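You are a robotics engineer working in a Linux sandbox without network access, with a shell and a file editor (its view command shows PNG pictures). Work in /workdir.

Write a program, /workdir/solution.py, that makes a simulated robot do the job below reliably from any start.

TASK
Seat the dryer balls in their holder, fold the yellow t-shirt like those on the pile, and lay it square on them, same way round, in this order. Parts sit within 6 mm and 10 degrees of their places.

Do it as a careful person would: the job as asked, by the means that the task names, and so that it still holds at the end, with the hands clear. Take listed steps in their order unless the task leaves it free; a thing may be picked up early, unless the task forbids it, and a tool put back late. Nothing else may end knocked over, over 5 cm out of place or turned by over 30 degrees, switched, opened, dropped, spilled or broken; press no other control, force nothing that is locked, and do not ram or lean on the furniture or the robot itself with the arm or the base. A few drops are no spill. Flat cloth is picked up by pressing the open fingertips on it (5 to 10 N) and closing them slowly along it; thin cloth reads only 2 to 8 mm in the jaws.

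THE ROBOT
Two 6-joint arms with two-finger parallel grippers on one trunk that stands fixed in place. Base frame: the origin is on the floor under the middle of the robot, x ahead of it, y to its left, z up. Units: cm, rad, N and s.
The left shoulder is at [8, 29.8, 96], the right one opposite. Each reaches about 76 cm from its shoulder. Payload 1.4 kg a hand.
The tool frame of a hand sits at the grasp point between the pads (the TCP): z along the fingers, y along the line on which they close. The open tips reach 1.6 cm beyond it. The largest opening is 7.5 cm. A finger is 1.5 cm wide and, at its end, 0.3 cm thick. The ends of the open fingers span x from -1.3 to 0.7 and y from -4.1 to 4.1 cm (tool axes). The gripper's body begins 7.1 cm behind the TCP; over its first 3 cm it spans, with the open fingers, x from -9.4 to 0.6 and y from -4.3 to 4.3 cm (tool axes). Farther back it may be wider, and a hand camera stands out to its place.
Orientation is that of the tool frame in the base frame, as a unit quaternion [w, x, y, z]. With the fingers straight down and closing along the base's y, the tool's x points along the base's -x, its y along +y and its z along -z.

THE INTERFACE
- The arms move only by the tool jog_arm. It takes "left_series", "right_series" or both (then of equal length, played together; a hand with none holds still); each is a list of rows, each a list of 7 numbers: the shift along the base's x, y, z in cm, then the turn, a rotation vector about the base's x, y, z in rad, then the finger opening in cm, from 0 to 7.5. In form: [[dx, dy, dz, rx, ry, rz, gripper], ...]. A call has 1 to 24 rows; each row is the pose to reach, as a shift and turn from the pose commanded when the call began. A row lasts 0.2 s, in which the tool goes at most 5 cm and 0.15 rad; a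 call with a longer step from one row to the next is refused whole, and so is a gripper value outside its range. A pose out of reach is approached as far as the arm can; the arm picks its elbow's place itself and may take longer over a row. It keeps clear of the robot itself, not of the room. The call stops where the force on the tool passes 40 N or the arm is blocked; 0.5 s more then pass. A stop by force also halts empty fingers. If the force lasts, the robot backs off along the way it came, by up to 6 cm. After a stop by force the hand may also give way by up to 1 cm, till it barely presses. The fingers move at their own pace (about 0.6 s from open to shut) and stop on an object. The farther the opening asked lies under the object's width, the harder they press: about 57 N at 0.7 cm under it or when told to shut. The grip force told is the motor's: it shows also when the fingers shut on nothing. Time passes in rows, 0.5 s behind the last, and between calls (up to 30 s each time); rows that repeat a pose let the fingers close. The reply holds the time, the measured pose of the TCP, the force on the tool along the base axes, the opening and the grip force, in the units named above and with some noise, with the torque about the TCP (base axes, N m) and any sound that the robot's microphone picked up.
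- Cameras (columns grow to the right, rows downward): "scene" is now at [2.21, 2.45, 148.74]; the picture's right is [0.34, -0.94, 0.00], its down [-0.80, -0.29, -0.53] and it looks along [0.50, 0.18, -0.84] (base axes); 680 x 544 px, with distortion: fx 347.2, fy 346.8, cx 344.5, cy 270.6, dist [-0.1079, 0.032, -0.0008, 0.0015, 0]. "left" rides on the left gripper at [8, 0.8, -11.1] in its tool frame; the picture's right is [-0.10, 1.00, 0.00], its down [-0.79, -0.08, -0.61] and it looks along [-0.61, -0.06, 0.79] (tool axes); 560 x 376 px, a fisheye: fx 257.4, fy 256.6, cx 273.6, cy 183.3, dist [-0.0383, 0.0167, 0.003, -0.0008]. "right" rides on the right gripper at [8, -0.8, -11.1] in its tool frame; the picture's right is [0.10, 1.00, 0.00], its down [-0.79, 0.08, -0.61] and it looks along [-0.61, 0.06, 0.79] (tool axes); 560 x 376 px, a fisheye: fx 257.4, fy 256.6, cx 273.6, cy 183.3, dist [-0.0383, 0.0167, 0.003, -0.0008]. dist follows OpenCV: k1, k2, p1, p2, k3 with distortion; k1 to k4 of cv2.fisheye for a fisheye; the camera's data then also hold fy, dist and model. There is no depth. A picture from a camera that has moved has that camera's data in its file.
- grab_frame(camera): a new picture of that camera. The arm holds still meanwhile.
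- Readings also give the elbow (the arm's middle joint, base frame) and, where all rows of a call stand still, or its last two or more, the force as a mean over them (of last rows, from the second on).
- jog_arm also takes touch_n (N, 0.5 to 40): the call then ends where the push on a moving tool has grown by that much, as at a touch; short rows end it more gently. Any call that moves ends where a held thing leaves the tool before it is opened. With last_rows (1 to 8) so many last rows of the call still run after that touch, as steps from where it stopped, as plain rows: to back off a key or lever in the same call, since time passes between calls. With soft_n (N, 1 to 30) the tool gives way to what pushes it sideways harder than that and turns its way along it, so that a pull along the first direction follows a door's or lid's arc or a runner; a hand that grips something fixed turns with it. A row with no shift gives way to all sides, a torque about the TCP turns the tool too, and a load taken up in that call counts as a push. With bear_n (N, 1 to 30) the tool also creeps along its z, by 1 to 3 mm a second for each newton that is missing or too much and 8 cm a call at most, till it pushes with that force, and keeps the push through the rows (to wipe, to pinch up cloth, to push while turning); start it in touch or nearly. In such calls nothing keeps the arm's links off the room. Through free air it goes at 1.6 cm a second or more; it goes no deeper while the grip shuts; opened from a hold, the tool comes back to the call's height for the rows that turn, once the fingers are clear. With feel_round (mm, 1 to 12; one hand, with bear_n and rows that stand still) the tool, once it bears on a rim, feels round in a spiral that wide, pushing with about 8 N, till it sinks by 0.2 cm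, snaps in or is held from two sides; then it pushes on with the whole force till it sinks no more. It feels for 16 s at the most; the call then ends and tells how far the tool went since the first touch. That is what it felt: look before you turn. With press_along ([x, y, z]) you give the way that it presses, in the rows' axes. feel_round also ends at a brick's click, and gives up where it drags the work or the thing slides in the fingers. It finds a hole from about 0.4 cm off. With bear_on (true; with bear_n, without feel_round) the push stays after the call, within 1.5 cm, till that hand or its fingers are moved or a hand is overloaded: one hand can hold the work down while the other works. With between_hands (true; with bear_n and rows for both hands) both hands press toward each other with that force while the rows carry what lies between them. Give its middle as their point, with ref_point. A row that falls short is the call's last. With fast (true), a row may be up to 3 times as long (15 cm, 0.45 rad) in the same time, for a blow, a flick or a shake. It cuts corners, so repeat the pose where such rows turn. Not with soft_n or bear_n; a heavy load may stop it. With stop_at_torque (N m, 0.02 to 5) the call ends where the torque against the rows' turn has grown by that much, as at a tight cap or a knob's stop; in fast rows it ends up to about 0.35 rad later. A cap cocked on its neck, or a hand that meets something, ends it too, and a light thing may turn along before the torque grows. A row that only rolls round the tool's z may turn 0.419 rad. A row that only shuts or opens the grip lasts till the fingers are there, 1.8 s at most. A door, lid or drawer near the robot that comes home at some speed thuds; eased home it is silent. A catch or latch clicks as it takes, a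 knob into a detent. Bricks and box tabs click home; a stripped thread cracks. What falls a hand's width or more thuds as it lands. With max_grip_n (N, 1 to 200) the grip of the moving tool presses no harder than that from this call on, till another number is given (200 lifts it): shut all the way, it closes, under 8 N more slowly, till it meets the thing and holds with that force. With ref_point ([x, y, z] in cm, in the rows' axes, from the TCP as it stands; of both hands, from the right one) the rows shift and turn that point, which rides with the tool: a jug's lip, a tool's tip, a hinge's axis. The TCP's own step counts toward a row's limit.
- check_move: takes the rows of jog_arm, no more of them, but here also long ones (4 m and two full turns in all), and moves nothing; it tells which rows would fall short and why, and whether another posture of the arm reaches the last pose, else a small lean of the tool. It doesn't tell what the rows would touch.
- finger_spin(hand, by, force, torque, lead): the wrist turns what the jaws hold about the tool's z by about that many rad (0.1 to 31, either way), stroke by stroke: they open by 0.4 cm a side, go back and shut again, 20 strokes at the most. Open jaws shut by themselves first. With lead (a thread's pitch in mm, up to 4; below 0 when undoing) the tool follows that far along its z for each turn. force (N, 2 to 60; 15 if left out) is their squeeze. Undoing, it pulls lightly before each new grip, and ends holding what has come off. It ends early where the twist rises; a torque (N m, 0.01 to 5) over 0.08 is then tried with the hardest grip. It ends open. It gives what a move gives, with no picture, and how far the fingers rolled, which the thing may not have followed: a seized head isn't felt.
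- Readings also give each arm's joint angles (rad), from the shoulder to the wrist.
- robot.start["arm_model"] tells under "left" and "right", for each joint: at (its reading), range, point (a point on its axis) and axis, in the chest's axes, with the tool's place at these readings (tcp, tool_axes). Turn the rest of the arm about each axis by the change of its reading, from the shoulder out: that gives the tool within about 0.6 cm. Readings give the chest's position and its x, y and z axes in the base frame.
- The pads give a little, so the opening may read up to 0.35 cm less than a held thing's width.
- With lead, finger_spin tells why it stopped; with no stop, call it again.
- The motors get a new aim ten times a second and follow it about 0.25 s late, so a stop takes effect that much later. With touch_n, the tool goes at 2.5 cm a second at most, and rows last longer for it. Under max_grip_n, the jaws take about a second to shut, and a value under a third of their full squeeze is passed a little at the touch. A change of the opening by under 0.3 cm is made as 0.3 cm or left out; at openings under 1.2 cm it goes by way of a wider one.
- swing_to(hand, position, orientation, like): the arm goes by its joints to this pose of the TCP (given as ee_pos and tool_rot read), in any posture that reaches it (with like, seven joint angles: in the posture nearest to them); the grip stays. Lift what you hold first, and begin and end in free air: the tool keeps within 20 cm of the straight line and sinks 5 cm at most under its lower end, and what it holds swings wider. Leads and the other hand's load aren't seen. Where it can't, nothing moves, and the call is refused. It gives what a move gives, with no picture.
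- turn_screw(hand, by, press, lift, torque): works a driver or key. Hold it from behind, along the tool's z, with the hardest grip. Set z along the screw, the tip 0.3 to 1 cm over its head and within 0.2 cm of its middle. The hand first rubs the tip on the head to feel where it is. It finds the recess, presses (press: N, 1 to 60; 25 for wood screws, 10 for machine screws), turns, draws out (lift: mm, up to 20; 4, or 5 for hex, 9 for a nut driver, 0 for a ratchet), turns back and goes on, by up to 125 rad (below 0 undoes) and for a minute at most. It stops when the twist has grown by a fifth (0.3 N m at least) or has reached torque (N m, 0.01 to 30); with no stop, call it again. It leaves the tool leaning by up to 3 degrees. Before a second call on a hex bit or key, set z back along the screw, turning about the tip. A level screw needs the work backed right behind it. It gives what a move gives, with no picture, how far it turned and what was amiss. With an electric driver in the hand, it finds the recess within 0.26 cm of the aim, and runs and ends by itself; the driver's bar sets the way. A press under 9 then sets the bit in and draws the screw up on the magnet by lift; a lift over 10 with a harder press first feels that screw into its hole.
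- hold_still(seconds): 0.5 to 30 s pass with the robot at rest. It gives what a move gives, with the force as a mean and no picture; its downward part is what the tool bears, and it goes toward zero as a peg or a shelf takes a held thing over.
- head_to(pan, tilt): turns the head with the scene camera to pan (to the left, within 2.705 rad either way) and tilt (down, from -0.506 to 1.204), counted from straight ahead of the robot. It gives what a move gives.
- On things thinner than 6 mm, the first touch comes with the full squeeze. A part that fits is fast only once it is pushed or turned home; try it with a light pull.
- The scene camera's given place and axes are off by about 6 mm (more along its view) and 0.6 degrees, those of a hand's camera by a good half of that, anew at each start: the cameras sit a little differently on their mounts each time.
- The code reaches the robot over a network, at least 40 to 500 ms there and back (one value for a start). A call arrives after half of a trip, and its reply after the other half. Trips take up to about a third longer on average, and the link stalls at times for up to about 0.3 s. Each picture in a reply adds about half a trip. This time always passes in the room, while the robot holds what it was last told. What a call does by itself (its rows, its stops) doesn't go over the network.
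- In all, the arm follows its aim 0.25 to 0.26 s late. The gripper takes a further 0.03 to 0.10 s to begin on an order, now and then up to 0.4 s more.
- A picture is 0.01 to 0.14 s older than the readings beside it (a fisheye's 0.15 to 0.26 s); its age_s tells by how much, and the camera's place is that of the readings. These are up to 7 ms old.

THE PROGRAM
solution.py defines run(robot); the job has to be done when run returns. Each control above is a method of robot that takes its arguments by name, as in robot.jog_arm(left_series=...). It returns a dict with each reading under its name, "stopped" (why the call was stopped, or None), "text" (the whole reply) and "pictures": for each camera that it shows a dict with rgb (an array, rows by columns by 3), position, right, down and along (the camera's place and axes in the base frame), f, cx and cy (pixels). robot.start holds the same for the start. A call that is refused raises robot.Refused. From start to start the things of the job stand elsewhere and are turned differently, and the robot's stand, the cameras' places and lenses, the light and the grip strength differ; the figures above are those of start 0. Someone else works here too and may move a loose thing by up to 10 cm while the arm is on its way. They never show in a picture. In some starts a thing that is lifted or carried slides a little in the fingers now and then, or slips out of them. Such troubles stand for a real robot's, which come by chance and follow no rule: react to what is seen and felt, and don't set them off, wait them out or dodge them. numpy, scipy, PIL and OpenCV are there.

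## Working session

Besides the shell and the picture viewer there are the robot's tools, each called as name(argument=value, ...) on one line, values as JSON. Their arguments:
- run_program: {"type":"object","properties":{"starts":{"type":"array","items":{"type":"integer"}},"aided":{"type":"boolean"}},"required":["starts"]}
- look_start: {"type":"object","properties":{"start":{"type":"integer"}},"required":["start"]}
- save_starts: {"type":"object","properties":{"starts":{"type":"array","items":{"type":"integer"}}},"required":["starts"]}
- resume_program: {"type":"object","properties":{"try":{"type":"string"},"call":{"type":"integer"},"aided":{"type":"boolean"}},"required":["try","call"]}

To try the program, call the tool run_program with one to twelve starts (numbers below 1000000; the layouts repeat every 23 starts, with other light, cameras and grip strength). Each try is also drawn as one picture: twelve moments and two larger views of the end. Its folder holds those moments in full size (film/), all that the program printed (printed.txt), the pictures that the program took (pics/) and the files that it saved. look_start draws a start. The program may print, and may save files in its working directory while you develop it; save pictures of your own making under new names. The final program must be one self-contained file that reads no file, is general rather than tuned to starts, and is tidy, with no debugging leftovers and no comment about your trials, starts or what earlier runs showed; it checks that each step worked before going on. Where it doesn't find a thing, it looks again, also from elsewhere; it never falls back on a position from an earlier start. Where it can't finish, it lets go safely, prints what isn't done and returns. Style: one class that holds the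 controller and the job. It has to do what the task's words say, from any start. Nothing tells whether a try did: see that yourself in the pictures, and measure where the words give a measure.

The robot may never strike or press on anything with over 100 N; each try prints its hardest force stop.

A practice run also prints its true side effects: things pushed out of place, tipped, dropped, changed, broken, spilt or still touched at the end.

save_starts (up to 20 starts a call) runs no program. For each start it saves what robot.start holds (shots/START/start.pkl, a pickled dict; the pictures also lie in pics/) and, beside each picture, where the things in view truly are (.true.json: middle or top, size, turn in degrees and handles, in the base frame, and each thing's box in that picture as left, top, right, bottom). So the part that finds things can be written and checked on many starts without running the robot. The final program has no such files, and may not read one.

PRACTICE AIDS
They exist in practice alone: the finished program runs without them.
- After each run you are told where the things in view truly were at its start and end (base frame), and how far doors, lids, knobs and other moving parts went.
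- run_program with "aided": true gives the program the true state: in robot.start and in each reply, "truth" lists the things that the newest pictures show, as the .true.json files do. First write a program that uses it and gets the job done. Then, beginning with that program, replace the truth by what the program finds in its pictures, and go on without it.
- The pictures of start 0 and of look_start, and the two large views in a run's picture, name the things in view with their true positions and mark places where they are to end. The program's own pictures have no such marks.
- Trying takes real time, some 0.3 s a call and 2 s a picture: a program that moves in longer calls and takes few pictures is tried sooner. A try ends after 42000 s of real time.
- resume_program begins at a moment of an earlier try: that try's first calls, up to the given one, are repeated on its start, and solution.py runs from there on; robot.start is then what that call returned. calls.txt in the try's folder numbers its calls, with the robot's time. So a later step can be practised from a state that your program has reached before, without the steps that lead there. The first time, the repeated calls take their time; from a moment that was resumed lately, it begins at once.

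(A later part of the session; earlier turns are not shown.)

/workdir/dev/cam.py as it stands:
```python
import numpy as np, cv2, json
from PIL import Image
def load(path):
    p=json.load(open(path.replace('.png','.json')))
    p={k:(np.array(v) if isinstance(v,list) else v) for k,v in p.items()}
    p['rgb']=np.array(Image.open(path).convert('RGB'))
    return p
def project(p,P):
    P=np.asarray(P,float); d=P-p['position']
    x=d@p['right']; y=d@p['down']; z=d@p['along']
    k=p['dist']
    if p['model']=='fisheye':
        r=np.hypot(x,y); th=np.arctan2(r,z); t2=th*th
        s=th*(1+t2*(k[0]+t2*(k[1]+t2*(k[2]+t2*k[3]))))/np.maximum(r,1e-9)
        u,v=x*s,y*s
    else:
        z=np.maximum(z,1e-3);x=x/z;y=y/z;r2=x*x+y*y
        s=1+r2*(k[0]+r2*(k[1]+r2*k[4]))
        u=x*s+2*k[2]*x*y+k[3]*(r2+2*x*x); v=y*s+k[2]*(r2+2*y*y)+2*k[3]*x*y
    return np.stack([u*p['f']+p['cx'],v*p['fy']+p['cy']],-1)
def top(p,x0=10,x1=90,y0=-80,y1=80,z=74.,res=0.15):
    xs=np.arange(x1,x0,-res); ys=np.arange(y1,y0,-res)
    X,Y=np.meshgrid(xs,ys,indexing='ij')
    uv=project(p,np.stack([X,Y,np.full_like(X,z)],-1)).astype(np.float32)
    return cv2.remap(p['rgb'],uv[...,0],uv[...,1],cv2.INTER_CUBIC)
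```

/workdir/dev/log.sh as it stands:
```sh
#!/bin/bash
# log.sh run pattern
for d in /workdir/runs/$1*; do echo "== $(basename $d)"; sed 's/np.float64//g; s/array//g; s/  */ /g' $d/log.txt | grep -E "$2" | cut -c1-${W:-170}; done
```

```bash
cd /workdir; cat src/c_see*
```

```text
    # ------------------------------------------------------------------ seeing

    def look(self):
        """A new picture from the scene camera."""
        reply = self.robot.grab_frame(camera='scene')
        self.scene = develop(reply['pictures']['scene'])
        self.things = reply.get('truth') or []  #DBG
        if time.time() - self.t0 > 7200: raise RuntimeError('time')  #DBG

    def look_from(self, hand):
        """A new picture from a hand's camera, with the gripper and the lens's rim blanked out."""
        picture = self.robot.grab_frame(camera=hand)['pictures'][hand]
        rot, half = self.rot(hand), self.opening(hand) / 2
        tcp = self.tip(hand) - rot.apply(TIP)
        hidden = cv2.dilate((picture['rgb'].max(2) < 8).astype(np.uint8), np.ones((9, 9)))
        hidden[250:] = 1
        for side in (1, -1):
            finger = [(x, side * (half + y), 2.0) for x in (-1, 0.6) for y in (-0.45, 0.7)]
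            finger += [(x, side * (half + y), -5) for x in (-3, 0.8) for y in (-0.4, 3.4)]
            corners = project(picture, tcp + rot.apply(finger)).astype(np.int32)
            cv2.fillConvexPoly(hidden, cv2.convexHull(corners), 1)
        return develop(picture, hidden > 0)

    def search(self, finder, what):
        """What finder makes of the scene; where it finds nothing, the head turns and looks again."""
        found = finder()
        for pan in (0.0, -0.45, 0.45):
            if found is not None:
                break
            self.park(*HANDS)
            self.now = self.robot.head_to(pan=pan, tilt=HEAD_TILT)
            self.look()
            found = finder()
            self.now = self.robot.head_to(pan=0.0, tilt=HEAD_TILT)
        if found is None:
            raise RuntimeError(f'I cannot find {what}')
        return found

    def search_beside(self, hand, finder, what):
        """Searches for a thing that the hand may hide. It moves aside only then: a wall may be near."""
        found = finder()
        if hand not in self.wide and (found is None or SIDE[hand] * found.centre[1] > 38):
            self.wide.add(hand)
            self.park(hand)
            self.look()
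            found = None
        return found or self.search(finder, what)

    def find_table(self):
        """The x of the table's front edge."""
        colour, xy = from_above(self.scene, 'colour', (12, -25), (55, 25), TABLE, 0.2)
        light = np.median(np.nan_to_num(colour[..., 2], nan=-2), axis=1)
        rise = (light[6:] - light[:-6]) * (light[6:] > -0.3)
        return xy[rise.argmax() + 3, 0, 0] if rise.max() > 0.3 else None

    def patches(self, layer, z, gap):
        """The patches of one colour on the table, each as its points, the largest first."""
        values, xy = from_above(self.scene, layer, (self.edge - 1, -95),
                                (self.edge + TABLE_DEPTH, 85), z, 0.25)
        mask = ndimage.binary_opening(values > 0.5)
        labels, count = ndimage.label(ndimage.binary_dilation(mask, iterations=gap))
        return sorted((xy[mask & (labels == k + 1)] for k in range(count)), key=len, reverse=True)

    @staticmethod
    def fit_pose(score, centre, yaw, span, turn):
        """The centre and yaw near the given ones that score best, found from coarse to fine."""
        for half, step, swing in ((span, 0.4, turn), (0.4, 0.1, turn / 5)):
            centres = centre + grid(half, step)
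            yaws = yaw + np.linspace(-swing, swing, 9)
            scores = np.array([score(centres, y) for y in yaws])
            i, j = np.unravel_index(scores.argmax(), scores.shape)
            centre, yaw = centres[j], yaws[i]
        return SimpleNamespace(centre=centre, yaw=yaw, score=scores.max())

    @staticmethod
    def contrast(picture, layer, centres, yaw, points, normals, z, width=0.3):
        """For each centre, how much more of the layer lies inside each edge point than outside."""
        sides = []
        for offset in (-width, width):
            xy = centres[:, None] + placed(points + offset * normals, 0, yaw)
            sides.append(sample(picture, layer, level(xy, z)))
        return sides[0] - sides[1]

    def fit_holder(self, picture, centre, yaw, span, turn):
        """The holder's pose, by its outline and the rims of its empty cups."""
        long, wide = HOLDER_HALF
        edge = [((a, s * wide), (0, s)) for s in (1, -1) for a in np.linspace(-9.3, 9.3, 14)]
        edge += [((s * long, b), (s, 0)) for s in (1, -1) for b in np.linspace(-3, 3, 8)]
        points, normals = np.array(edge, float).transpose(1, 0, 2)
        sight = picture['position'][:2] - placed(points, centre, yaw)
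        z = np.where((placed(normals, 0, yaw) * sight).sum(1) > 0, TABLE, HOLDER_TOP)
        spokes = np.array([toward(a) for a in range(0, 360, 24)] * 3)
        rims = spokes * CUP_RADIUS + np.repeat(CUPS, 15, axis=0)

        def score(centres, angle):
            outline = self.contrast(picture, 'wood', centres, angle, points, normals, z)
            cups = self.contrast(picture, 'colour', centres, angle, rims, spokes, HOLDER_TOP)
            shade = np.clip(-cups[..., 2], -0.1, 0.4) * (abs(cups[..., 0]) < 0.12)
            return (np.nansum(outline, 1) + np.nansum(shade, 1)) / len(points)

        return self.fit_pose(score, centre, yaw, span, turn)

    def find_holder(self):
        fits = []
        for points in self.patches('wood', HOLDER_TOP, 5):
            if 40 < len(points) / 16 < 260:
                axis = np.linalg.eigh(np.cov(points.T))[1][:, 1]
                fits.append(self.fit_holder(self.scene, points.mean(0), heading(axis), 3.2, 10))
        best = max(fits, key=lambda fit: fit.score, default=None)
        if best is None or best.score < 0.3:
            return None
        best.cups = placed(CUPS, best.centre, best.yaw)
        wood = sample(self.scene, 'wood', level(best.cups[:, None] + grid(1, 0.5), SEATED_Z))
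        best.empty = [k for k in range(len(CUPS)) if wood[k].mean() > 0.5]
        return best

    def holder_in_view(self, picture):
        """The holder as the left hand's camera sees it, or None if it is not where it stood."""
        centre = self.holder.centre + self.shift_of('left')
        best = max((self.fit_holder(picture, start, self.holder.yaw, 3.2, 8)
                    for start in placed(CUPS, centre, self.holder.yaw)),
                   key=lambda fit: fit.score - 0.03 * norm(fit.centre - centre))
        note('  holder seen', best.centre - centre, best.yaw - self.holder.yaw, best.score)  #DBG
        return best if best.score > 0.2 and norm(best.centre - centre) < 3.2 else None

    def find_pile(self):
        """The pose of the pile's top shirt; its yaw points to the collar."""
        patches = self.patches('red', PILE_TOP - 1.1, 3)
        if not patches or len(patches[0]) / 16 < 200:
            return None
        points, directions = along_line(FOLDED_OUTLINE + [(a, -b) for a, b in FOLDED_OUTLINE[-2::-1]])
        normals = directions[:, ::-1] * (1, -1)
        spokes = np.array([toward(a) for a in range(120, 241, 15)])

        def score(centres, angle):
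            outline = self.contrast(self.scene, 'red', centres, angle, points, normals, PILE_TOP - 1.1, 0.4)
            neck = self.contrast(self.scene, 'colour', centres, angle, vec(8, 0) + 4.2 * spokes, spokes,
                                 PILE_TOP - 1.1, 0.7)
            shade = np.clip(-neck[..., 0] - neck[..., 2], -0.12, 0.12)
            return np.nansum(outline, 1) / len(points) + 1.5 * np.nansum(shade, 1) / len(spokes)

        best = max((self.fit_pose(score, patches[0].mean(0), yaw, 1.6, 15) for yaw in range(0, 360, 30)),
                   key=lambda fit: fit.score)
        best.yaw = wrap(best.yaw)
        return best if best.score > 0.5 else None

    @staticmethod
    def roundness(picture, centres, band=0.14, full=0.3):
        """For each centre, how well a grey ball there explains the picture (0 to 1)."""
        sight = unit(centres - picture['position'])
        first = unit(np.cross(sight, [0, 1, 0]))
        angles = np.linspace(0, 2 * np.pi, 20, endpoint=False)[:, None]
        ring = first[:, None] * np.cos(angles) + np.cross(sight, first)[:, None] * np.sin(angles)
        core, inner, outer = (sample(picture, 'colour', centres[:, None] + ring * k * BALL_RADIUS)
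                              for k in (0.55, 1 - band, 1 + band))
        step = np.minimum(norm(outer - inner) / full, 1) - 0.3 * np.minimum(norm(inner - core) / 0.6, 1)
        grey = (norm(inner[..., :2]) < 0.17) & (core[..., 2] > -1.6) & (inner[..., 2] < 0)
        return np.where(np.isnan(step), 0.25, step * grey).mean(1)

    def find_loose_balls(self):
        """The middles of the balls that lie on the table, at most one for each empty cup."""
        colour, xy = from_above(self.scene, 'colour', (self.edge, -85),
                                (self.edge + TABLE_DEPTH, 85), BALL_Z, 0.4)
        shade = colour[..., 2]
        spots = xy[(norm(colour[..., :2]) < 0.15) & (shade < -0.15) & (shade > -1.2)]
        spots = spots[norm(spots[:, None] - self.holder.cups).min(1) > 3]
        scores = self.roundness(self.scene, level(spots, BALL_Z))
        balls = []
        self.ball_scores = []  #DBG
        while len(balls) < len(self.holder.empty) and scores.max(initial=0) > (0.76 if balls else 0.55):
            near = level(spots[scores.argmax()] + grid(0.4, 0.1), BALL_Z)
            fine = self.roundness(self.scene, near)
            weight = np.maximum(fine - fine.max() + 0.05, 0)
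            balls.append(weight @ near / weight.sum())
            self.ball_scores.append(round(float(scores.max()), 2))  #DBG
            scores[norm(spots - balls[-1][:2]) < 4] = 0
        self.ball_rest = scores.max(initial=0)  #DBG
        return balls or None

    def ball_in_view(self, picture, place):
        """The middle of a ball near the place, by its direction and apparent size; or None."""
        spots = place + level(grid(3.6, 0.3), 0)
        scores = self.roundness(picture, spots)
        if scores.max() < 0.5:
            note('  no ball', scores.max())  #DBG
            return None
        rays = spots[scores.argmax()] + level(grid(0.6, 0.1), 0) - picture['position']
        centres = (picture['position'] + rays * np.linspace(0.9, 1.1, 17)[:, None, None]).reshape(-1, 3)
        best = centres[self.roundness(picture, centres, 0.04, 0.6).argmax()]
        note('  ball seen', spots[scores.argmax()] - place, scores.max(), 'fine', best - place)  #DBG
        return best

    def find_shirt(self, z=TABLE + 0.4):
        """The yellow shirt as it appears on the level z: points, outline, area and depth map."""
        step, low = 0.2, vec(self.edge - 8, -90)
        values, xy = from_above(self.scene, 'yellow', low, (self.edge + TABLE_DEPTH + 4, 60), z, step)
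        mask = cv2.morphologyEx((values > 0.5).astype(np.uint8), cv2.MORPH_OPEN, np.ones((3, 3)))
        contours = cv2.findContours(mask, cv2.RETR_EXTERNAL, cv2.CHAIN_APPROX_NONE)[0]
        contour = max(contours, key=cv2.contourArea, default=None)
        if contour is None or cv2.contourArea(contour) * step ** 2 < 100:
            return None
        mask = cv2.drawContours(mask * 0, [contour], -1, 1, -1) > 0
        depth = (ndimage.distance_transform_edt(mask) - ndimage.distance_transform_edt(~mask)) * step
        return SimpleNamespace(points=xy[mask], outline=low + contour[:, 0, ::-1] * step, z=z, low=low,
                               step=step, xy=xy, depth=depth, area=mask.sum() * step ** 2)

    def look_at_shirt(self, z=TABLE + 0.4):
        self.look()
        self.shirt = self.search(lambda: self.find_shirt(z), 'the yellow t-shirt')
        note('LOOK', self.now['t'], round(time.time() - self.t0), 'area', round(self.shirt.area), [(t['centre'], t['own_corners'], t['neck']) for t in self.things if 'yellow' in t['name']])  #DBG

    def depth_in_shirt(self, points):
        """How far inside the shirt's outline the points lie (below zero: outside)."""
        cells = np.moveaxis((points - self.shirt.low) / self.shirt.step, -1, 0)
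        return ndimage.map_coordinates(self.shirt.depth, cells, order=1, mode='nearest')

    def seen_shift(self, hand):
        """How far from its place in the scene picture a touching hand's camera sees the shirt's edge."""
        picture, tip, guess = self.look_from(hand), self.tip(hand), self.shift_of(hand)
        yellow, xy = from_above(picture, 'yellow', tip[:2] - 6.5, tip[:2] + 6.5, tip[2], 0.1)
        lit = sample(picture, 'colour', level(xy, tip[2]))[..., 2] > -1.3
        cloth = ndimage.binary_opening(yellow > 0.5)
        bare = ndimage.binary_opening((yellow < 0.5) & lit, iterations=2)
        edge = xy[cloth & ndimage.binary_dilation(bare, iterations=2) & (norm(xy - tip[:2]) < 6.5)]
        if len(edge) < 40:
            note('  shift', hand, 'no edge')  #DBG
            return None
        offsets = grid(3, 0.1)
        misfit = abs(self.depth_in_shirt(edge[::len(edge) // 60 + 1] - guess - offsets[:, None]) - 0.2)
        cost = np.minimum(misfit, 0.8).mean(1) + 0.025 * (offsets ** 2).sum(1)
        note('  shift', hand, guess, '+', offsets[cost.argmin()], 'n', len(edge), 'cost', cost.min())  #DBG
        return guess + offsets[cost.argmin()] if cost.min() < 0.45 else None

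    def inside(self, point, depth):
        """The nearest point that lies that deep inside the shirt's outline, and clear of other things."""
        deep = self.shirt.xy[self.shirt.depth > min(depth, self.shirt.depth.max() / 2)]
        return deep[(norm(deep - point) + 5 * np.maximum(0, 3.5 - self.room(deep))).argmin()]

    @staticmethod
    def outermost(points, direction, band=0.4):
        """The middle of those points that reach farthest in the direction."""
        extent = points @ unit(direction)
        return points[extent > extent.max() - band].mean(0)

    def heap_ends(self):
        """The heap's two protruding ends: a pointed one (sleeve) and a blunt one (collar)."""
        centre = self.shirt.points.mean(0)
        rays = self.shirt.outline - centre
        angles = np.round(heading(rays.T)).astype(int) % 360
        radius = np.zeros(360)
        np.maximum.at(radius, angles, norm(rays))
        radius = ndimage.maximum_filter1d(radius, 3, mode='wrap')
        pointed, blunt = (ndimage.gaussian_filter1d(radius, s, mode='wrap') for s in (3, 7))
        blunt -= 0.5 * ndimage.gaussian_filter1d(radius, 25, mode='wrap')
        collar, gap = max(itertools.product(range(360), range(110, 150)),
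                          key=lambda c: blunt[c[0]] + pointed[c[0] - c[1]])
        return [centre + toward(a) * radius[a] for a in (collar - gap, collar)]

    def axis_frame(self):
        """Axes of a shirt that lies straight: a runs from the middle of the hem to that of the collar."""
        frame = SimpleNamespace(origin=self.shirt.points.mean(0), yaw=180.0)
        for _ in range(2):
            outline = self.in_frame(frame, self.shirt.outline)
            sides = [(outline[side * outline[:, 1] > 2], side) for side in (1, -1)]
            hem = np.mean([self.outermost(half, vec(-1, 0.7 * side), 0.3) for half, side in sides], 0)
            neck = np.mean([self.outermost(half, vec(1, 0.2 * side), 0.3) for half, side in sides], 0)
            frame.origin, frame.yaw = placed(hem, frame.origin, frame.yaw), frame.yaw + heading(neck - hem)
        a, b = self.in_frame(frame, self.shirt.points).T
        frame.origin = placed((self.hem_line(a, b), 0), frame.origin, frame.yaw)
        frame.length = a.max() - 0.2 - self.hem_line(a, b)
        note('  axis', frame.origin, frame.yaw, 'L', frame.length, [(a, round(float(self.side_edge(frame, 'left', a - 1, a + 1)), 1), round(float(self.side_edge(frame, 'right', a - 1, a + 1)), 1)) for a in (2, 8, 14, 20, 26, 31)])  #DBG
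        return frame

    @staticmethod
    def hem_line(a, b):
        """Where the middle of the hem lies among points of the shirt."""
        middle = a[abs(b) < 4]
        return np.percentile(middle, 0.5) - 0.15 if len(middle) else 0.0

    def shirt_frame(self, yaw=180.0):
        """Axes of the shirt: a runs from the middle of the hem to the collar, b across it."""
        points, best = self.shirt.points, None
        for angle in yaw + np.arange(-30, 31.0):
            a, b = points @ toward(angle), points @ perp(toward(angle))
            hem = np.percentile(a, 0.5) - 0.15
            body = b[a < hem + 16]
            low, high = np.percentile(body, [0.7, 99.3]) + vec(-0.15, 0.15)
            fill = len(body) * self.shirt.step ** 2 / (16 * (high - low))
            if best is None or fill > best.fill:
                best = SimpleNamespace(origin=placed((hem, (low + high) / 2), 0, angle), yaw=angle,
                                       width=high - low, length=a.max() - 0.2 - hem, fill=fill)
        note('  frame', best.origin, best.yaw, 'W', best.width, 'L', best.length, 'fill', best.fill)  #DBG
        return best

    @staticmethod
    def in_frame(frame, points):
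        return placed(points - frame.origin, 0, -frame.yaw)

    def yellow_in(self, frame):
        """Looks, and returns a and b of all that is yellow, though an arm may cut the shirt in parts."""
        self.look()
        yellow, xy = from_above(self.scene, 'yellow', frame.origin - (45, 32), frame.origin + (10, 32),
                                TABLE + 0.6, 0.2)
        return self.in_frame(frame, xy[ndimage.binary_opening(yellow > 0.5)]).T

    def body_frame(self, sides):
        """Axes of the spread shirt, fitted to its outline on these sides; misfit tells how well."""
        half = np.concatenate([along_line(line)[0] for line in BODY_OUTLINE]) - (18, 0)
        points = np.concatenate([half * (1, -SIDE[side]) for side in sides])
        guess = self.axis_frame()
        middle = placed((18, 0), guess.origin, guess.yaw)
        points = points[placed(points, middle, guess.yaw)[:, 0] > self.edge + 0.5]

        def fitted(scale):
            def score(centres, yaw):
                depths = self.depth_in_shirt(centres[:, None] + placed(scale * points, 0, yaw))
                return -np.minimum(abs(depths), 1.5).mean(1)

            fit = self.fit_pose(score, middle, guess.yaw, 4, 10)
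            return SimpleNamespace(origin=placed((-18 * scale, 0), fit.centre, fit.yaw), yaw=fit.yaw,
                                   misfit=-fit.score, length=SHIRT_LENGTH * scale)

        frame = min(map(fitted, (0.99, 1.005, 1.02, 1.035)), key=lambda fit: fit.misfit)
        note('  body', frame.origin, frame.yaw, 'misfit', frame.misfit, frame.length)  #DBG
        return frame

    def packet_frame(self, yaw):
        """The rectangle round the folded shirt, its yaw within 45 degrees of the given one."""
        rays = (self.shirt.points - self.shirt.points.mean(0)) @ (1, 1j)
        yaw += (np.degrees(np.angle((rays ** 4).sum())) / 4 - yaw) % 90 - 45  # its corners set this phase
        local = placed(self.shirt.points, 0, -yaw)
        length, width = np.ptp(local, axis=0)
        centre = placed(np.percentile(local, (1.5, 98.5), axis=0).mean(0), 0, yaw)
        note('  packet', centre, yaw, 'L', length, 'W', width, 'fill', self.shirt.area / length / width)  #DBG
        return SimpleNamespace(origin=centre, yaw=yaw, length=length, width=width)
```

```bash
cd /workdir; cat src/d_job*
```

```text
    # ------------------------------------------------------------------ the dryer balls

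    def survey(self):
        """Finds the table, the holder and the pile."""
        self.park(*HANDS)
        self.look()
        self.edge = self.edge or self.search(self.find_table, 'the table')
        self.holder = self.search_beside('left', self.find_holder, 'the ball holder')
        self.pile = self.search_beside('right', self.find_pile, 'the pile')
        block = placed(grid(1, 0.125) * HOLDER_HALF, self.holder.centre, self.holder.yaw)
        stack = placed(grid(1, 0.25) * (9.5, 8.8), self.pile.centre, self.pile.yaw)
        self.obstacles = np.r_[level(block, SEATED_Z + BALL_RADIUS), level(stack, PILE_TOP)]
        note('SURVEY', self.now['t'], round(time.time() - self.t0), 'edge', self.edge, 'holder', self.holder.centre, self.holder.yaw, self.holder.score, 'pile', self.pile.centre, self.pile.yaw, self.pile.score)  #DBG

    def seat_balls(self):
        """Fills the holder's cups, looking at the table anew before each ball."""
        for _ in range(14):
            self.survey()
            if not self.holder.empty:
                return
            if self.holds_ball('left') or self.fetch_ball():
                self.seat_ball(max(self.holder.empty, key=lambda k: distance('left', self.holder.cups[k])))
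        raise RuntimeError('the balls do not stay in their holder')

    def fetch_ball(self):
        """Takes a loose ball in the left hand, or brings it nearer with the right one."""
        balls = self.search(self.find_loose_balls, 'a loose dryer ball')
        ball = min(balls, key=lambda b: distance('left', b))
        shirt = self.find_shirt(TABLE + 1)
        clutter = np.concatenate([self.obstacles[:, :2], *([] if shirt is None else [shirt.points[::20]]),
                                  *(b[:2] + grid(2, 2) for b in balls if b is not ball)])
        note('BALL', ball, 'of', len(balls), 'cups', self.holder.empty, self.ball_scores, self.ball_rest)  #DBG
        if distance('left', ball) < 56:
            return self.take_ball('left', ball, clutter)
        if self.take_ball('right', ball, clutter):
            spots = vec(self.edge + 22, 0) + grid(14, 2)
            room = norm(spots[:, None] - clutter).min(1)
            cost = np.maximum(distance('left', spots), distance('right', spots)) + 5 * np.maximum(0, 8 - room)
            place = at(spots[cost.argmin()] + self.shift_of('right'), BALL_Z + 0.1)
            rot = self.grip_rot('right', place, azimuth('right', place))
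            self.move({'right': self.travel('right', at(place, 86), rot)})
            self.set_ball_down('right', place, rot)
        return False

    @staticmethod
    def grip_rot(hand, place, yaw):
        rot = within_reach(hand, place - UP, orient(yaw))
        if rot is None:
            raise RuntimeError('a ball or its place is out of reach')
        return rot

    def holds_ball(self, hand):
        return self.aim[hand][2] == BALL_GRIP and self.opening(hand) > BALL_GRIP + 0.2

    def take_ball(self, hand, ball, clutter):
        """Grips the ball, with the fingers clear of the clutter round it, and lifts it."""
        def crowding(yaw):
            fingers = ball[:2] + np.outer([4.1, -4.1], perp(toward(yaw)))
            return 30 * max(0, 2.5 - norm(fingers[:, None] - clutter).min())

        facing = azimuth(hand, ball)
        yaw = min(facing + np.arange(-90, 91, 15), key=lambda y: crowding(y) + 0.2 * abs(y - facing))
        place = ball + at(self.shift_of(hand), 0)
        rot = self.grip_rot(hand, place, yaw)
        self.move({hand: self.travel(hand, place + 11 * UP, rot, 7.5) + [self.pose(hand, place + 5 * UP, rot)]})
        seen = self.ball_in_view(self.look_from(hand), place)
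        if seen is None:
            return False
        if norm(seen - place) < 3:
            self.learn_shift(hand, (seen - ball)[:2])
        tip = seen + rot.apply(BALL_TO_TIP)
        if not self.move({hand: [self.pose(hand, tip + 4 * UP, rot), self.pose(hand, tip, rot, None, 1.5)]}):
            return False
        note('  at ball', hand, self.tip(hand), 'want', tip, 'yaw', yaw - facing, 'tilt', tilt_of(rot), self.now[hand + '_contact_force'])  #DBG
        self.move({hand: [(tip, None, None)] + [(tip + 0.1 * k * UP, None, BALL_GRIP) for k in (1, 0, 1, 0)]
                   + [self.pose(hand, at(tip, 86), rot)]})
        note('  holding', self.opening(hand), self.now[hand + '_grip_force'])  #DBG
        return self.holds_ball(hand)

    def seat_ball(self, index):
        """Takes the ball over a cup, looks from the hand where the holder is, and sets the ball in."""
        cup = self.holder.cups[index] + self.shift_of('left')
        facing = azimuth('left', cup)
        askew = (self.holder.yaw - facing + 90) % 180 - 90
        rot = self.grip_rot('left', at(cup, BALL_Z), facing + askew - np.clip(askew, -35, 35))
        self.move({'left': self.travel('left', at(cup, 86), rot) + [self.pose('left', at(cup, 81), rot)]})
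        seen = self.holder_in_view(self.look_from('left')) if self.holds_ball('left') else None
        if seen is not None:
            self.set_ball_down('left', at(placed(CUPS[index], seen.centre, seen.yaw), SEATED_Z + 0.4), rot)

    def set_ball_down(self, hand, centre, rot):
        tip = centre + rot.apply(BALL_TO_TIP)
        self.move({hand: [self.pose(hand, tip + 3.5 * UP, rot), self.pose(hand, tip, rot, None, 1.2)]}, free=False)
        note('  down', self.tip(hand), 'want', tip, 'tilt', tilt_of(rot), self.now[hand + '_contact_force'], self.opening(hand))  #DBG
        self.move({hand: [(tip + 0.1 * k * UP, None, 6.5) for k in (1, 0, 1)]
                   + [self.pose(hand, at(tip, 86), rot, None, 3)]})

    # ------------------------------------------------------------------ spreading the shirt

    def choose_lane(self):
        """Where the shirt is to lie, collar toward the robot: the y of its middle, the x of its hem."""
        x, y = self.obstacles[:, :2].T

        def cost(place):
            lane, hem = place
            gap = (abs(y - lane) - np.interp(hem - x, [-8, -2, 16.5, 20], [0, 17, 17, 23])).min()
            reach, overhang = np.hypot(hem - 7.5, 18 + abs(lane)), self.edge + SHIRT_LENGTH - hem
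            return (4 * max(0, 1.0 - gap) + 0.3 * max(0, 5 - gap) + 0.04 * lane ** 2 + 0.6 * max(0, 63 - hem)
                    + np.interp(reach, (56, 63, 73), (0, 3, 45)) + np.interp(overhang, (0, 4, 14), (0, 1.5, 30)))

        self.lane, self.hem = min(itertools.product(np.arange(-20, 16.0), np.arange(58, 72.0)), key=cost)
        self.front = max(self.edge + 3.5, 28)
        note('LANE', self.lane, 'gap', (abs(y - self.lane) - np.interp(self.hem - x, [-8, -2, 16.5, 20], [0, 17, 17, 23])).min(), 'hem', self.hem, 'edge', self.edge, 'reach', np.hypot(self.hem - 7.5, 18 + abs(self.lane)))  #DBG

    def turn_heap(self):
        """Slides the heap into the lane, its sleeve to the left and its collar to the right."""
        goal = vec(self.front + 12, self.lane)
        for _ in range(3):
            centre = self.shirt.points.mean(0)
            turn = (235 - heading(self.heap_ends()[1] - centre) + 90) % 360 - 90
            note('HEAP', centre, 'turn', turn, 'goal', goal)  #DBG
            if abs(turn) < 25 and norm(centre - goal) < 7:
                return
            hand = min(HANDS, key=lambda h: max(distance(h, centre), distance(h, goal)))
            ends = [at(point + self.shift_of(hand), TABLE + 2.4) for point in (centre, goal)]
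            turn = np.clip(1.15 * turn, -190, 190)
            yaw = (azimuth(hand, ends[0]) + azimuth(hand, ends[1]) - turn) / 2
            tilt = max(tilt_of(self.grip_rot(hand, end, y)) for end, y in zip(ends, (yaw, yaw + turn)))
            path = []
            for slid, turned in ((0, 0), (0.3, 0.1), (0.55, 0.35), (0.8, 0.65), (1, 1)):
                tip = ends[0] + slid * (ends[1] - ends[0])
                path.append(self.pose(hand, tip, leaning(tilt, azimuth(hand, tip)) * orient(yaw + turned * turn)))
            self.move({hand: self.travel(hand, ends[0] + 9 * UP, path[0][1], 7.5) + [(*path[0], 2.5)]})
            self.move({hand: path[1:] + [self.pose(hand, ends[1] + 9 * UP, path[-1][1])]})
            self.park(hand)
            self.look_at_shirt(TABLE + 1)

    def lay_out(self, spots, across, profile, yaws, away, width=3.5):
        """Lifts the shirt by two spots and lays it down along a profile of (x, z); tells if it held.

        across gives each hand's distance to the left of the lane, away its move ahead and apart at the end.
        """
        routes = {hand: [at(spot, TABLE), at(spot, TABLE + 10)] + [vec(x, self.lane + y, z) for x, z in profile]
                  for hand, spot, y in zip(HANDS, spots, across)}
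        note('LAY', spots, across)  #DBG
        poses = self.grasp(routes, dict(zip(HANDS, yaws)), width=width, span=60)
        if poses is None:
            return False
        held = self.draw(poses, 0, None, 4.6)
        self.release(HANDS, (away[0], 0), away[1])
        return held

    def shake_out_heap(self):
        """Lifts the heap by its sleeve and collar, so that it falls open."""
        self.look_at_shirt(TABLE + 1)
        self.turn_heap()
        sleeve, collar = self.heap_ends()
        spots = [self.inside(sleeve, 1.2), collar + 2 * unit(self.shirt.points.mean(0) - collar)]
        near = self.front
        far = min(near + 34, 67)
        profile = [(far - 7, 112), (far, 106), (0.44 * near + 0.56 * far, 86), (near, TABLE + 1.5)]
        aside = np.clip(5 - self.room([(near + x, self.lane - 21) for x in (8, 16, 24)]).min(), 0, 4)
        return self.lay_out(spots, (aside + 9.5, aside - 9.5), profile, (30, 120), (-2, 2), width=4)

    def hang_by_sleeves(self, first):
        """Lifts the shirt by both sleeves and lays it down with the hem away from the robot."""
        outline = self.shirt.outline
        if first:
            beside = outline[norm(outline - self.outermost(outline, vec(-1.2, -1))) < 24]
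            ends = [self.outermost(outline, vec(-1.2, 1)), self.outermost(beside, vec(0.3, -1))]
        else:
            ends = [self.outermost(outline, vec(-0.3, side)) for side in (1, -1)]
        spots = [self.inside(end, 1.0) for end in ends]
        across = (19.5 - np.maximum(0, norm(np.subtract(spots, ends)) - 2)) * (1, -1)
        near = self.front
        far = min(near + 29, 67)
        profile = [(far - 7, 107), (far, 102), (near + 16, 85), (near, TABLE + 1.3)]
        return self.lay_out(spots, across, profile, (-45, 45), (0, 2.5))

    def hang_by_hem(self):
        """Lifts the shirt by the corners of its hem and draws it out flat, away from the robot."""
        frame = self.shirt_frame()
        outline = self.shirt.outline[self.in_frame(frame, self.shirt.outline)[:, 0] < 9]
        spots = [self.inside(self.outermost(outline, toward(frame.yaw + 180 + 45 * side), 0.2), 1.1)
                 for side in (1, -1)]
        near = max(self.hem - 44, 20)
        profile = [(near + 2, 114), (near, 104 if near < self.edge - 2 else 110),
                   (self.hem - 30, 96), (self.hem - 14, 84), (self.hem - 1, TABLE + 1.3)]
        half = min(norm(spots[0] - spots[1]) / 2 + 0.2, SHIRT_WIDTH / 2 - 0.7)
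        return self.lay_out(spots, (half, -half), profile, (-75, 75), (1, 1))

    def lies_flat(self):
        frame = self.body_frame(HANDS)
        return frame.misfit < 0.42 and abs(frame.yaw - 180) < 15

    def spread_shirt(self):
        """Brings the shirt from its heap to lying flat in the lane."""
        last = None
        for _ in range(11):
            self.look_at_shirt()
            if self.shirt.area < 0.4 * SHIRT_AREA:
                last = 'heap' if self.shake_out_heap() else None
            elif self.shirt.area > 0.85 * SHIRT_AREA and self.lies_flat():
                return
            elif last == 'sleeves':
                last = 'hem' if self.hang_by_hem() else last
            else:
                last = 'sleeves' if self.hang_by_sleeves(first=last == 'heap') else last
        raise RuntimeError('the t-shirt does not come to lie flat')

    # ------------------------------------------------------------------ folding the shirt

    def side_edge(self, frame, hand, low, high):
        """How far the shirt reaches toward the hand's side between two distances from the hem."""
        a, b = self.in_frame(frame, self.shirt.points).T
        return (-SIDE[hand] * b[(a > low) & (a < high)]).max(initial=0)

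    def fold_spots(self, frame, side):
        """Where that side's hand pinches the hem's corner, and the other one the sleeve."""
        spots = self.shirt.xy[self.shirt.depth > 1.4]
        a, b = (self.in_frame(frame, spots) * (1, -SIDE[side])).T
        hindrance = 3 * np.maximum(0, 3.5 - self.room(spots)) + 3 * np.maximum(0, self.edge + 2.5 - spots[:, 0])
        corner = 0.7 * a - b + 1.5 * np.maximum(0, distance(side, spots) - 62)
        sleeve = 0.4 * abs(a - 26.5) - b + 3 * np.maximum(0, distance(OTHER[side], spots) - 62)
        return {side: spots[(corner + hindrance).argmin()], OTHER[side]: spots[(sleeve + hindrance).argmin()]}

    def fold_routes(self, frame, side, spots):
        """Each hand's way over the fold line. The sleeve's begins in the air, where that hand waits."""
        mirror, routes = vec(1, -SIDE[side]), {}
        for hand, spot in spots.items():
            a, b = self.in_frame(frame, spot) * mirror
            if hand == side:
                end = FOLD_LINE - 0.5 - (b - FOLD_LINE)
                route = [(a, b, 0)] + [(a - 0.3, *point) for point in arc(b, end, 0.8, (35, 80, 130)) + [(end, 1.5)]]
            else:
                wait, end = min(12, b - 3), FOLD_LINE + 0.5 - 0.65 * (b - FOLD_LINE)
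                route = [(a, wait + (end - wait) * k, z) for k, z in ((0, 3), (0.2, 4.5), (0.5, 5), (0.8, 4), (1, 2.6))]
            routes[hand] = [at(placed(point[:2] * mirror, frame.origin, frame.yaw), TABLE + point[2])
                            for point in np.array(route)]
            note('SIDE', side, hand, a, b, end, 'r', distance(hand, spot))  #DBG
        return routes

    def fold_side(self, frame, side, hands):
        """Folds one side in. The hand from across turns the sleeve out of the other arm's way first."""
        across, inward = OTHER[side], placed((0, SIDE[side]), 0, frame.yaw)
        spots = {hand: spot for hand, spot in self.fold_spots(frame, side).items() if hand in hands}
        routes = self.fold_routes(frame, side, spots)
        tips, rots = self.plan(routes, {hand: azimuth(hand, route[0]) for hand, route in routes.items()}, None, 30)
        if rots is None:
            return
        poses = {}
        if across in hands:
            lifting = [at(spots[across], TABLE), at(spots[across] + 1.2 * inward, TABLE + 2.6), routes[across][0]]
            lifted = self.grasp({across: lifting}, {across: azimuth(across, lifting[0])}, width=3.2)
            if lifted is None:
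                return
            sleeve = list(zip(tips[across][1:-1] - tips[across][1] + lifted[across][1][0], rots[across][1:-1]))
            self.draw({across: [lifted[across][0], sleeve[0]]}, 0, None, 3)
            self.look(); note('  waiting', [t['own_corners'] for t in self.things if 'yellow' in t['name']])  #DBG
            poses[across] = sleeve[1:]
        if side in hands and self.holds_cloth(poses):
            poses.update(self.take_hold({side: spots[side]}, tips, rots, 3.2) or {})
        if self.holds_cloth(hands):
            self.draw(poses, 0, None, 2.5)
            a, b = self.yellow_in(frame); note('  fold edge', [round(float((-SIDE[side] * b[abs(a - k) < 1]).max(initial=0)), 1) for k in (2, 6, 9, 12, 15, 18, 22, 26, 29, 31, 33)])  #DBG
        if poses:
            self.release(poses, inward)

    def bring_sleeve_near(self, frame, side):
        """Slides the shirt sideways if that sleeve is too far from the hand across; tells if it was."""
        mirror, across = vec(1, -SIDE[side]), OTHER[side]
        sleeve, way = placed((27, 17) * mirror, frame.origin, frame.yaw), vec(0, -SIDE[side])
        leading = placed([(a, -FOLD_LINE) for a in range(0, 38, 3)] * mirror, frame.origin, frame.yaw)
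        gone = 0
        while distance(across, sleeve + gone * way) > 60.5 and self.room(leading + gone * way).min() > 3:
            gone += 0.5
        if gone < 3.5:
            return False
        spots = {hand: placed(spot * mirror, frame.origin, frame.yaw) for hand, spot in ((side, (5, 1)), (across, (28, -4)))}
        self.slide(spots, {hand: azimuth(hand, spot) for hand, spot in spots.items()}, gone * way)
        return True

    def fold_sides(self):
        """Folds both sides in, so that a straight strip is left."""
        order = HANDS if self.lane < 0 else HANDS[::-1]
        for k, side in enumerate(order):
            frame = self.body_frame(order[k:])
            if k and self.bring_sleeve_near(frame, side):
                self.look_at_shirt()
                frame = self.body_frame([side])
            hands = HANDS
            for _ in range(3):
                self.fold_side(frame, side, hands)
                self.look_at_shirt()
                note('  edges', [round(float(self.side_edge(frame, side, k - 1, k + 1)), 1) for k in (2, 6, 9, 12, 15, 18, 22, 26, 29, 31, 33)], [round(float(self.side_edge(frame, OTHER[side], k - 1, k + 1)), 1) for k in (2, 9, 18, 31)])  #DBG
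                hands = [hand for hand, part in ((side, (1, 6)), (OTHER[side], (22, 33)))
                         if self.side_edge(frame, side, *part) > FOLD_LINE + 3.3]
                if not hands:
                    break
                if _: raise RuntimeError('side')  #DBG
            else:
                raise RuntimeError('a side of the t-shirt does not fold in')

    def shoulder_spots(self, frame):
        """Where to pinch the strip on either side of its collar: far enough apart for both hands."""
        left, right = (self.side_edge(frame, hand, frame.length - 7, frame.length - 4) for hand in HANDS)
        half, spots = np.clip((left + right) / 2 - 2.2, 5.2, 6.5), {}
        for hand in HANDS:
            line = placed([(a, (right - left) / 2 - SIDE[hand] * half) for a in frame.length - np.arange(1, 5, 0.1)],
                          frame.origin, frame.yaw)
            depths = self.depth_in_shirt(line)
            spots[hand] = line[np.argmax(depths >= min(1.4, depths.max() - 0.2))]
        return spots

    def fold_in_half(self, frame):
        """Lifts the strip by its shoulders, draws it nearer, and lays them over on the hem."""
        nearest = frame.origin[0] - SHIRT_LENGTH + 2.5
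        short = max(self.edge + 2.5, 24) - nearest
        if short > 0:
            spots = {hand: placed((14, -5.8 * SIDE[hand]), frame.origin, frame.yaw) for hand in HANDS}
            yaws = {hand: frame.yaw - 180 - 55 * SIDE[hand] for hand in HANDS}
            return self.slide(spots, yaws, -(short + 1.5) * toward(frame.yaw))
        pull = max(0, min(frame.origin[0] - 57, nearest - 24, frame.origin[0] - self.edge - 23))
        routes = {}
        for hand, spot in self.shoulder_spots(frame).items():
            start, b = self.in_frame(frame, spot)
            end, taut = pull + frame.length - start - OVERLAP, b + 0.6 * np.sign(b)
            route = [(start + min(pull, 1.5) - 0.5, 4), (start + pull - 2.2, 7)]
            route += arc(start + pull, end, 0.6, (60, 90, 120, 150)) + [(end, 2.6)]
            routes[hand] = [at(spot, TABLE)] + [at(placed((a, taut), frame.origin, frame.yaw), TABLE + z)
                                                for a, z in route]
            note('HALF', hand, frame.length, 'pull', pull, start, b)  #DBG
        poses = self.grasp(routes, {hand: frame.yaw - 180 - 75 * SIDE[hand] for hand in HANDS}, None, 3.2, 15)
        if poses is None:
            return None
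        if self.draw(poses, 0, 2, 3.5):
            a, b = self.yellow_in(frame)
            hem = self.hem_line(a, b)
            corners = np.percentile(b[a < hem + 4], (1, 99))
            note('  hem', hem - pull, corners)  #DBG
            offset = np.clip((hem - pull, corners.mean()), -3, 3)
            self.draw(poses, 2, None, 3.5, placed(offset, 0, frame.yaw))
            self.look()  #DBG
        return self.release(HANDS, (2, 0))

    def fold_shirt(self):
        self.choose_lane()
        self.spread_shirt()
        self.fold_sides()
        for _ in range(4):
            self.fold_in_half(self.axis_frame())
            self.look_at_shirt(TABLE + 0.8)
            if self.packet_frame(0).length < 26:
                return
        raise RuntimeError('the t-shirt does not fold in half')

    # ------------------------------------------------------------------ the pile

    def drag_onto_pile(self, packet):
        """Lifts the folded shirt by a corner of its fold and draws it onto the pile."""
        pile = self.pile
        spot = self.inside(placed((-packet.length / 2, -packet.width / 2), packet.origin, packet.yaw), 1.1)
        goal = placed(self.in_frame(packet, spot), pile.centre, pile.yaw)
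        back, first, turn = unit(pile.centre - goal), heading(spot - packet.origin), wrap(pile.yaw - packet.yaw)
        points, headings, gone = towing_path(
            spot, first, goal + 11 * back, first + turn,
            lambda p: (distance('right', p) < 73) & (p[:, 0] < self.edge + TABLE_DEPTH - 7))
        points[:, 0] = np.minimum(points[:, 0], self.edge + TABLE_DEPTH - 5)
        route = [at(spot, TABLE), *level(points, TABLE + np.interp(gone, [0, 6, 14], [4.5, 9, 12]))]
        route += [at(goal + k * back, PILE_TOP + z) for k, z in ((7.5, 7.5), (4.5, 5.5), (1.5, 2.8), (1.1, 1.6))]
        turns = [about_z(angle - first) for angle in (first, *headings)] + [about_z(turn)] * 4
        note('DRAG', spot, goal, 'turn', turn)  #DBG
        poses = self.grasp({'right': route}, {'right': wrap(first + 90)}, turns, width=4)
        if poses is None:
            return False
        for k in (-7, -4):  #DBG
            self.draw(poses, 0, k, 2.5); self.look(); poses = {'right': poses['right'][k:]}  #DBG
        held = self.draw(poses, 0, None, 2.5)
        self.look()  #DBG
        self.release(['right'])
        return held

    def square_on_pile(self):
        """Slides the folded shirt under the fingertips until it lies square on the pile."""
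        for _ in range(4):
            self.look_at_shirt(PILE_TOP + 1.2)
            packet = self.packet_frame(self.pile.yaw)
            way, turn = self.pile.centre - packet.origin, self.pile.yaw - packet.yaw
            note('RESULT', placed(-way, 0, -self.pile.yaw), -turn, packet.length, packet.width)  #DBG
            if norm(way) < 0.7 and abs(turn) < 3.5:
                return
            if _ == 3 or norm(way) > 10: return  #DBG
            facing = azimuth('right', packet.origin) - turn / 2
            self.slide({'right': packet.origin}, {'right': facing}, way, turn, PILE_TOP + 0.5, 7.5)

    def stack_shirt(self):
        for _ in range(3):
            self.survey()
            self.shirt = self.search(lambda: self.find_shirt(TABLE + 1.2), 'the folded t-shirt')
            if self.drag_onto_pile(self.packet_frame(0)):
                break
        self.square_on_pile()

    # ------------------------------------------------------------------ the whole job

    def let_go(self):
        """Sets down what the hands still hold and takes them away."""
        for hand in HANDS:
            if self.holds_ball(hand):
                place = vec(self.edge + 8, 15 * SIDE[hand], BALL_Z + 0.1)
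                rot = orient(azimuth(hand, place))
                self.move({hand: self.travel(hand, at(place, 86), rot)})
                self.set_ball_down(hand, place, rot)
        self.move({hand: [(None, None, 6.5)] * 3 for hand in HANDS})
        self.park(*HANDS)

    def run(self):
        steps = [('seat the dryer balls', self.seat_balls), ('fold the t-shirt', self.fold_shirt),
                 ('lay it on the pile', self.stack_shirt)]
        self.now = self.robot.head_to(pan=0.0, tilt=HEAD_TILT)
        steps = trial(self, steps)  #DBG
        for done, (_, step) in enumerate(steps):
            try:
                step()
            except (RuntimeError, self.robot.Refused) as trouble:
                self.let_go()
                print(f'Not done: {", ".join(name for name, _ in steps[done:])}; {trouble}.')
                note('FAILED', trouble)  #DBG
                return
        print('Done.')


def trial(job, steps): return steps  #DBG
def run(robot):
    LaundryJob(robot).run()
```

```bash
cd /workdir; sed -n 48,80p src/b_move.py; ls dev dev/sim; cat build.py; ls runs | sed 's/_start.*//' | uniq -c
```

```text
            legs, count = {}, 1
            for hand, (tip, rot, grip, *pace) in zip(paths, stage):
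                start = poses[hand][-1]
                way = np.zeros(3) if tip is None else tip - self.sag[hand] - start[0]
                turn = np.zeros(3) if rot is None else (rot * start[1].inv()).as_rotvec()
                legs[hand] = start, way, turn, start[2] if grip is None else grip
                count = max(count, int(np.ceil(max(norm(way) / min(speed, *pace, 4.7), norm(turn) / 0.14))))
            for hand, (start, way, turn, grip) in legs.items():
                poses[hand] += [(start[0] + way * k, Rot.from_rotvec(turn * k) * start[1], grip)
                                for k in np.arange(1, count + 1) / count]
        return {hand: path[1:] for hand, path in poses.items()}

    def move(self, paths, speed=4.7, free=True):
        """Takes the hands through their way points (tip, rot, opening[, speed]); None keeps a value.

        free tells that the hands end in the air. Returns False if they ran into something.
        """
        poses = self.steps(paths, speed)
        while any(poses.values()):
            part = {hand: path[:24] for hand, path in poses.items()}
            self.now = self.robot.jog_arm(**self.series(part))
            done, stopped = len(part[next(iter(part))]), self.now['stopped']
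            if stopped:
                done = 1 + np.argmin(sum(norm([pose[0] for pose in path] - self.tip(hand))
                                         for hand, path in part.items()))
            self.aim.update({hand: path[done - 1] for hand, path in part.items()})
            poses = {hand: path[done:] for hand, path in poses.items()}
            if stopped or any('reach' in key for key in self.now):
                note('  STOPPED', self.now['t'], stopped, [(k, v) for k, v in self.now.items() if 'reach' in k], [self.tip(h) for h in paths])  #DBG
                for hand in paths:
                    self.aim[hand] = (self.tip(hand) - self.sag[hand], self.rot(hand), self.aim[hand][2])
                if stopped and 'left the' not in stopped:
                    return False
dev:
__pycache__
base.py
big.py
cam.py
core.py
data.py
e1.py
e10.py
e11.py
e12.py
e13.py
e14.py
e15.py
e16.py
e17.py
e2.py
e3.py
e4.py
e5.py
e6.py
e7.py
e8.py
e9.py
ed.py
ends.py
f1.py
flats.py
k1.py
k2.py
k3.py
lanes.py
layouts.py
lib.py
log.sh
m4.py
mock.py
mock2.py
mockall.sh
packs.py
pinches.py
pk.py
probe.py
probe2.py
probe3.py
probe4.py
probe5.py
probe6.py
roll.py
shadow.py
sheet.py
sim
stage.py
t1.py
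t2.py
t3.py
t4.py
t5.py
tops.py
tv.py

dev/sim:
cal1.py
cal2.py
cloth.py
common.py
x1.py
x2.py
x3.py
x4.py
x5.py
x6.py
x7.py
x8.py
y1.py
y2.py
y3.py
y4.py
z1.py
z2.py
z3.py
z4.py
z5.py
"""build.py [final|trial.py]"""
import sys
s=''.join(open(f'/workdir/src/{n}.py').read() for n in ('a_head','b_move','c_see','d_job')).replace('\n\nclass Laundry','\n\n\nclass Laundry').replace('\n\n\n\nclass','\n\n\nclass')
if sys.argv[1:]==['final']: s=''.join(l for l in s.splitlines(True) if not l.rstrip().endswith('#DBG'))
elif sys.argv[1:]: s+='\n'+open(sys.argv[1]).read()
open('/workdir/solution.py','w').write(s)
      1 002
      1 004
      1 005
     12 006
      6 007
      6 008
     11 009
      1 010
      1 011
      1 012
      6 013
      6 014
      6 015
      6 016
      1 017
      1 018
      1 019
      1 020
      1 021
      1 022
      1 023
      1 024
      6 025
      1 026
      1 027
      1 028
      1 029
     12 030
     12 031
      3 032
     12 033
      1 034
      1 035
      1 036
      1 037
      1 038
      8 039
      1 040
     12 041
     12 042
```

```bash
cd /workdir; S=300 C=4 python3 dev/packs.py 042; W=220 dev/log.sh 042 'SIDE|fold edge|  edges|  body'
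```

```text
== 042_start324
SIDE left left 3.72 12.58 3.12 r 62.08
SIDE left right 26.48 14.73 4.29 r 47.67
 fold edge [3.3, 8.8, 8.8, 8.9, 9.0, 0.0, 8.8, 8.9, 9.3, 9.4, 9.4]
SIDE right right 2.44 12.5 3.2 r 61.75
SIDE right left 28.59 18.29 1.98 r 61.96
 fold edge [2.3, 7.1, 7.3, 7.5, 7.2, 7.1, 7.6, 7.8, 7.5, 6.7, 7.0]
== 042_start325
SIDE left left 2.31 13.28 2.42 r 61.92
SIDE left right 27.01 17.05 2.78 r 57.12
 fold edge [6.7, 7.2, 7.6, 7.7, 7.8, 7.6, 0.0, 8.1, 8.3, 8.6, 8.6]
SIDE right right 2.28 12.72 2.98 r 61.96
SIDE right left 28.6 21.25 0.05 r 61.19
 fold edge [6.3, 7.2, 7.5, 7.2, 6.9, 6.7, 6.6, 6.1, 6.0, 5.7, 5.3]
== 042_start328
SIDE left left 1.76 12.6 3.1 r 59.94
SIDE left right 26.78 16.87 2.9 r 51.96
 fold edge [7.4, 7.6, 8.0, 8.3, 8.7, 8.9, 9.7, 10.5, 10.9, 11.1, 11.0]
SIDE right right 1.07 12.23 3.47 r 58.1
SIDE right left 27.39 19.93 0.91 r 61.42
 fold edge [9.2, 9.4, 9.3, 9.2, 9.1, 9.1, 9.0, 8.7, 8.7, 8.6, 8.6]
== 042_start330
SIDE left left 3.27 13.52 2.18 r 61.91
SIDE left right 28.7 19.84 0.97 r 40.05
 fold edge [0.9, 7.2, 7.3, 7.2, 7.2, 7.1, 7.0, 7.2, 7.1, 7.7, 8.4]
SIDE right right 1.45 12.35 3.35 r 57.2
SIDE right left 29.51 18.3 1.97 r 61.99
 fold edge [7.7, 7.6, 7.8, 7.5, 7.3, 7.0, 7.0, 7.1, 7.3, 6.0, 5.7]
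== 042_start331
SIDE left left 4.31 12.64 3.06 r 62.0
SIDE left right 28.01 16.46 3.16 r 52.11
 fold edge [2.3, 6.3, 6.8, 7.3, 7.8, 8.2, 8.5, 9.1, 10.3, 10.3, 9.8]
SIDE right right 1.22 12.06 3.64 r 59.65
SIDE right left 26.8 16.89 2.89 r 61.93
 fold edge [6.0, 6.5, 6.5, 6.2, 5.9, 0.0, 8.6, 8.8, 7.6, 7.6, 7.4]
== 042_start332
SIDE right right 2.48 12.86 2.84 r 61.89
SIDE right left 29.2 16.96 2.84 r 47.05
 fold edge [2.3, 5.6, 5.9, 0.0, 6.8, 6.7, 0.0, 7.1, 7.3, 7.4, 7.2]
SIDE left left 1.01 12.31 3.39 r 59.12
SIDE left right 27.04 15.66 3.69 r 60.27
 fold edge [7.6, 8.0, 8.3, 8.7, 8.9, 9.2, 9.6, 10.6, 11.1, 11.5, 11.5]
SIDE left right 26.78 9.46 7.72 r 55.22
 fold edge [8.2, 2.2, 0.0, 0.0, 0.0, 4.2, 6.8, 9.7, 11.5, 11.7, 10.7]
== 042_start334
SIDE left left 3.17 12.69 3.01 r 62.08
SIDE left right 30.03 15.1 4.05 r 41.92
 fold edge [2.9, 7.9, 8.3, 8.5, 8.6, 8.5, 0.0, 8.5, 8.8, 9.1, 8.6]
SIDE right right 1.49 12.27 3.43 r 55.55
SIDE right left 26.49 11.89 6.13 r 59.86
 fold edge [7.6, 7.8, 8.6, 8.4, 2.6, 0.0, 0.0, 9.6, 10.0, 10.0, 9.6]
== 042_start336
SIDE right right 2.45 12.85 2.85 r 61.67
SIDE right left 28.24 20.9 0.28 r 58.19
 fold edge [4.8, 5.8, 5.8, 6.0, 6.2, 6.4, 6.4, 6.4, 6.5, 6.5, 6.5]
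SIDE left left 2.74 11.6 4.1 r 61.71
SIDE left right 28.36 19.39 1.26 r 61.35
 fold edge [5.7, 6.4, 6.2, 5.9, 5.9, 5.8, 0.0, 5.4, 3.5, 2.9, 2.3]
== 042_start338
SIDE left left 1.23 13.01 2.69 r 59.07
SIDE left right 26.8 16.45 3.17 r 54.42
 fold edge [7.2, 7.7, 7.9, 8.1, 8.2, 8.4, 8.4, 9.3, 9.9, 9.3, 6.9]
SIDE right right 1.47 12.34 3.36 r 59.7
SIDE right left 29.14 20.4 0.6 r 59.14
 fold edge [5.8, 6.5, 7.2, 7.6, 7.8, 8.1, 8.2, 8.3, 8.3, 8.1, 8.4]
== 042_start340
SIDE left left 2.31 12.95 2.75 r 56.34
SIDE left right 26.49 15.09 4.05 r 49.32
 fold edge [9.0, 9.9, 10.1, 0.0, 9.6, 0.0, 0.0, 9.2, 10.6, 10.8, 10.7]
SIDE left right 30.95 10.76 6.87 r 43.21
 fold edge [10.0, 8.3, 0.0, 0.0, 0.0, 0.0, 7.7, 6.4, 7.4, 8.9, 8.9]
SIDE right right 2.02 12.98 2.72 r 55.1
SIDE right left 26.54 18.48 1.85 r 59.89
 fold edge [7.9, 7.9, 7.4, 7.4, 7.5, 7.4, 7.2, 7.1, 7.0, 7.2, 7.5]
== 042_start343
SIDE left left 1.69 12.61 3.09 r 61.92
SIDE left right 27.48 21.03 0.2 r 59.08
 fold edge [6.8, 7.4, 7.6, 7.6, 7.6, 7.6, 7.4, 7.8, 8.4, 8.8, 9.0]
SIDE right right 1.16 12.37 3.33 r 61.31
SIDE right left 27.44 20.71 0.4 r 59.92
 fold edge [8.9, 8.9, 8.7, 8.8, 8.9, 8.8, 8.7, 8.4, 8.3, 8.3, 8.2]
== 042_start344
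SIDE left left 2.46 13.02 2.68 r 61.67
SIDE left right 28.95 20.46 0.57 r 57.69
 fold edge [0.6, 7.4, 7.5, 7.6, 7.5, 7.2, 7.2, 6.9, 6.9, 6.9, 6.6]
SIDE right right 1.64 12.65 3.05 r 60.44
SIDE right left 27.77 20.92 0.27 r 61.67
 fold edge [6.2, 6.7, 7.0, 7.2, 7.4, 7.5, 7.8, 7.9, 7.7, 7.8, 8.2]
```

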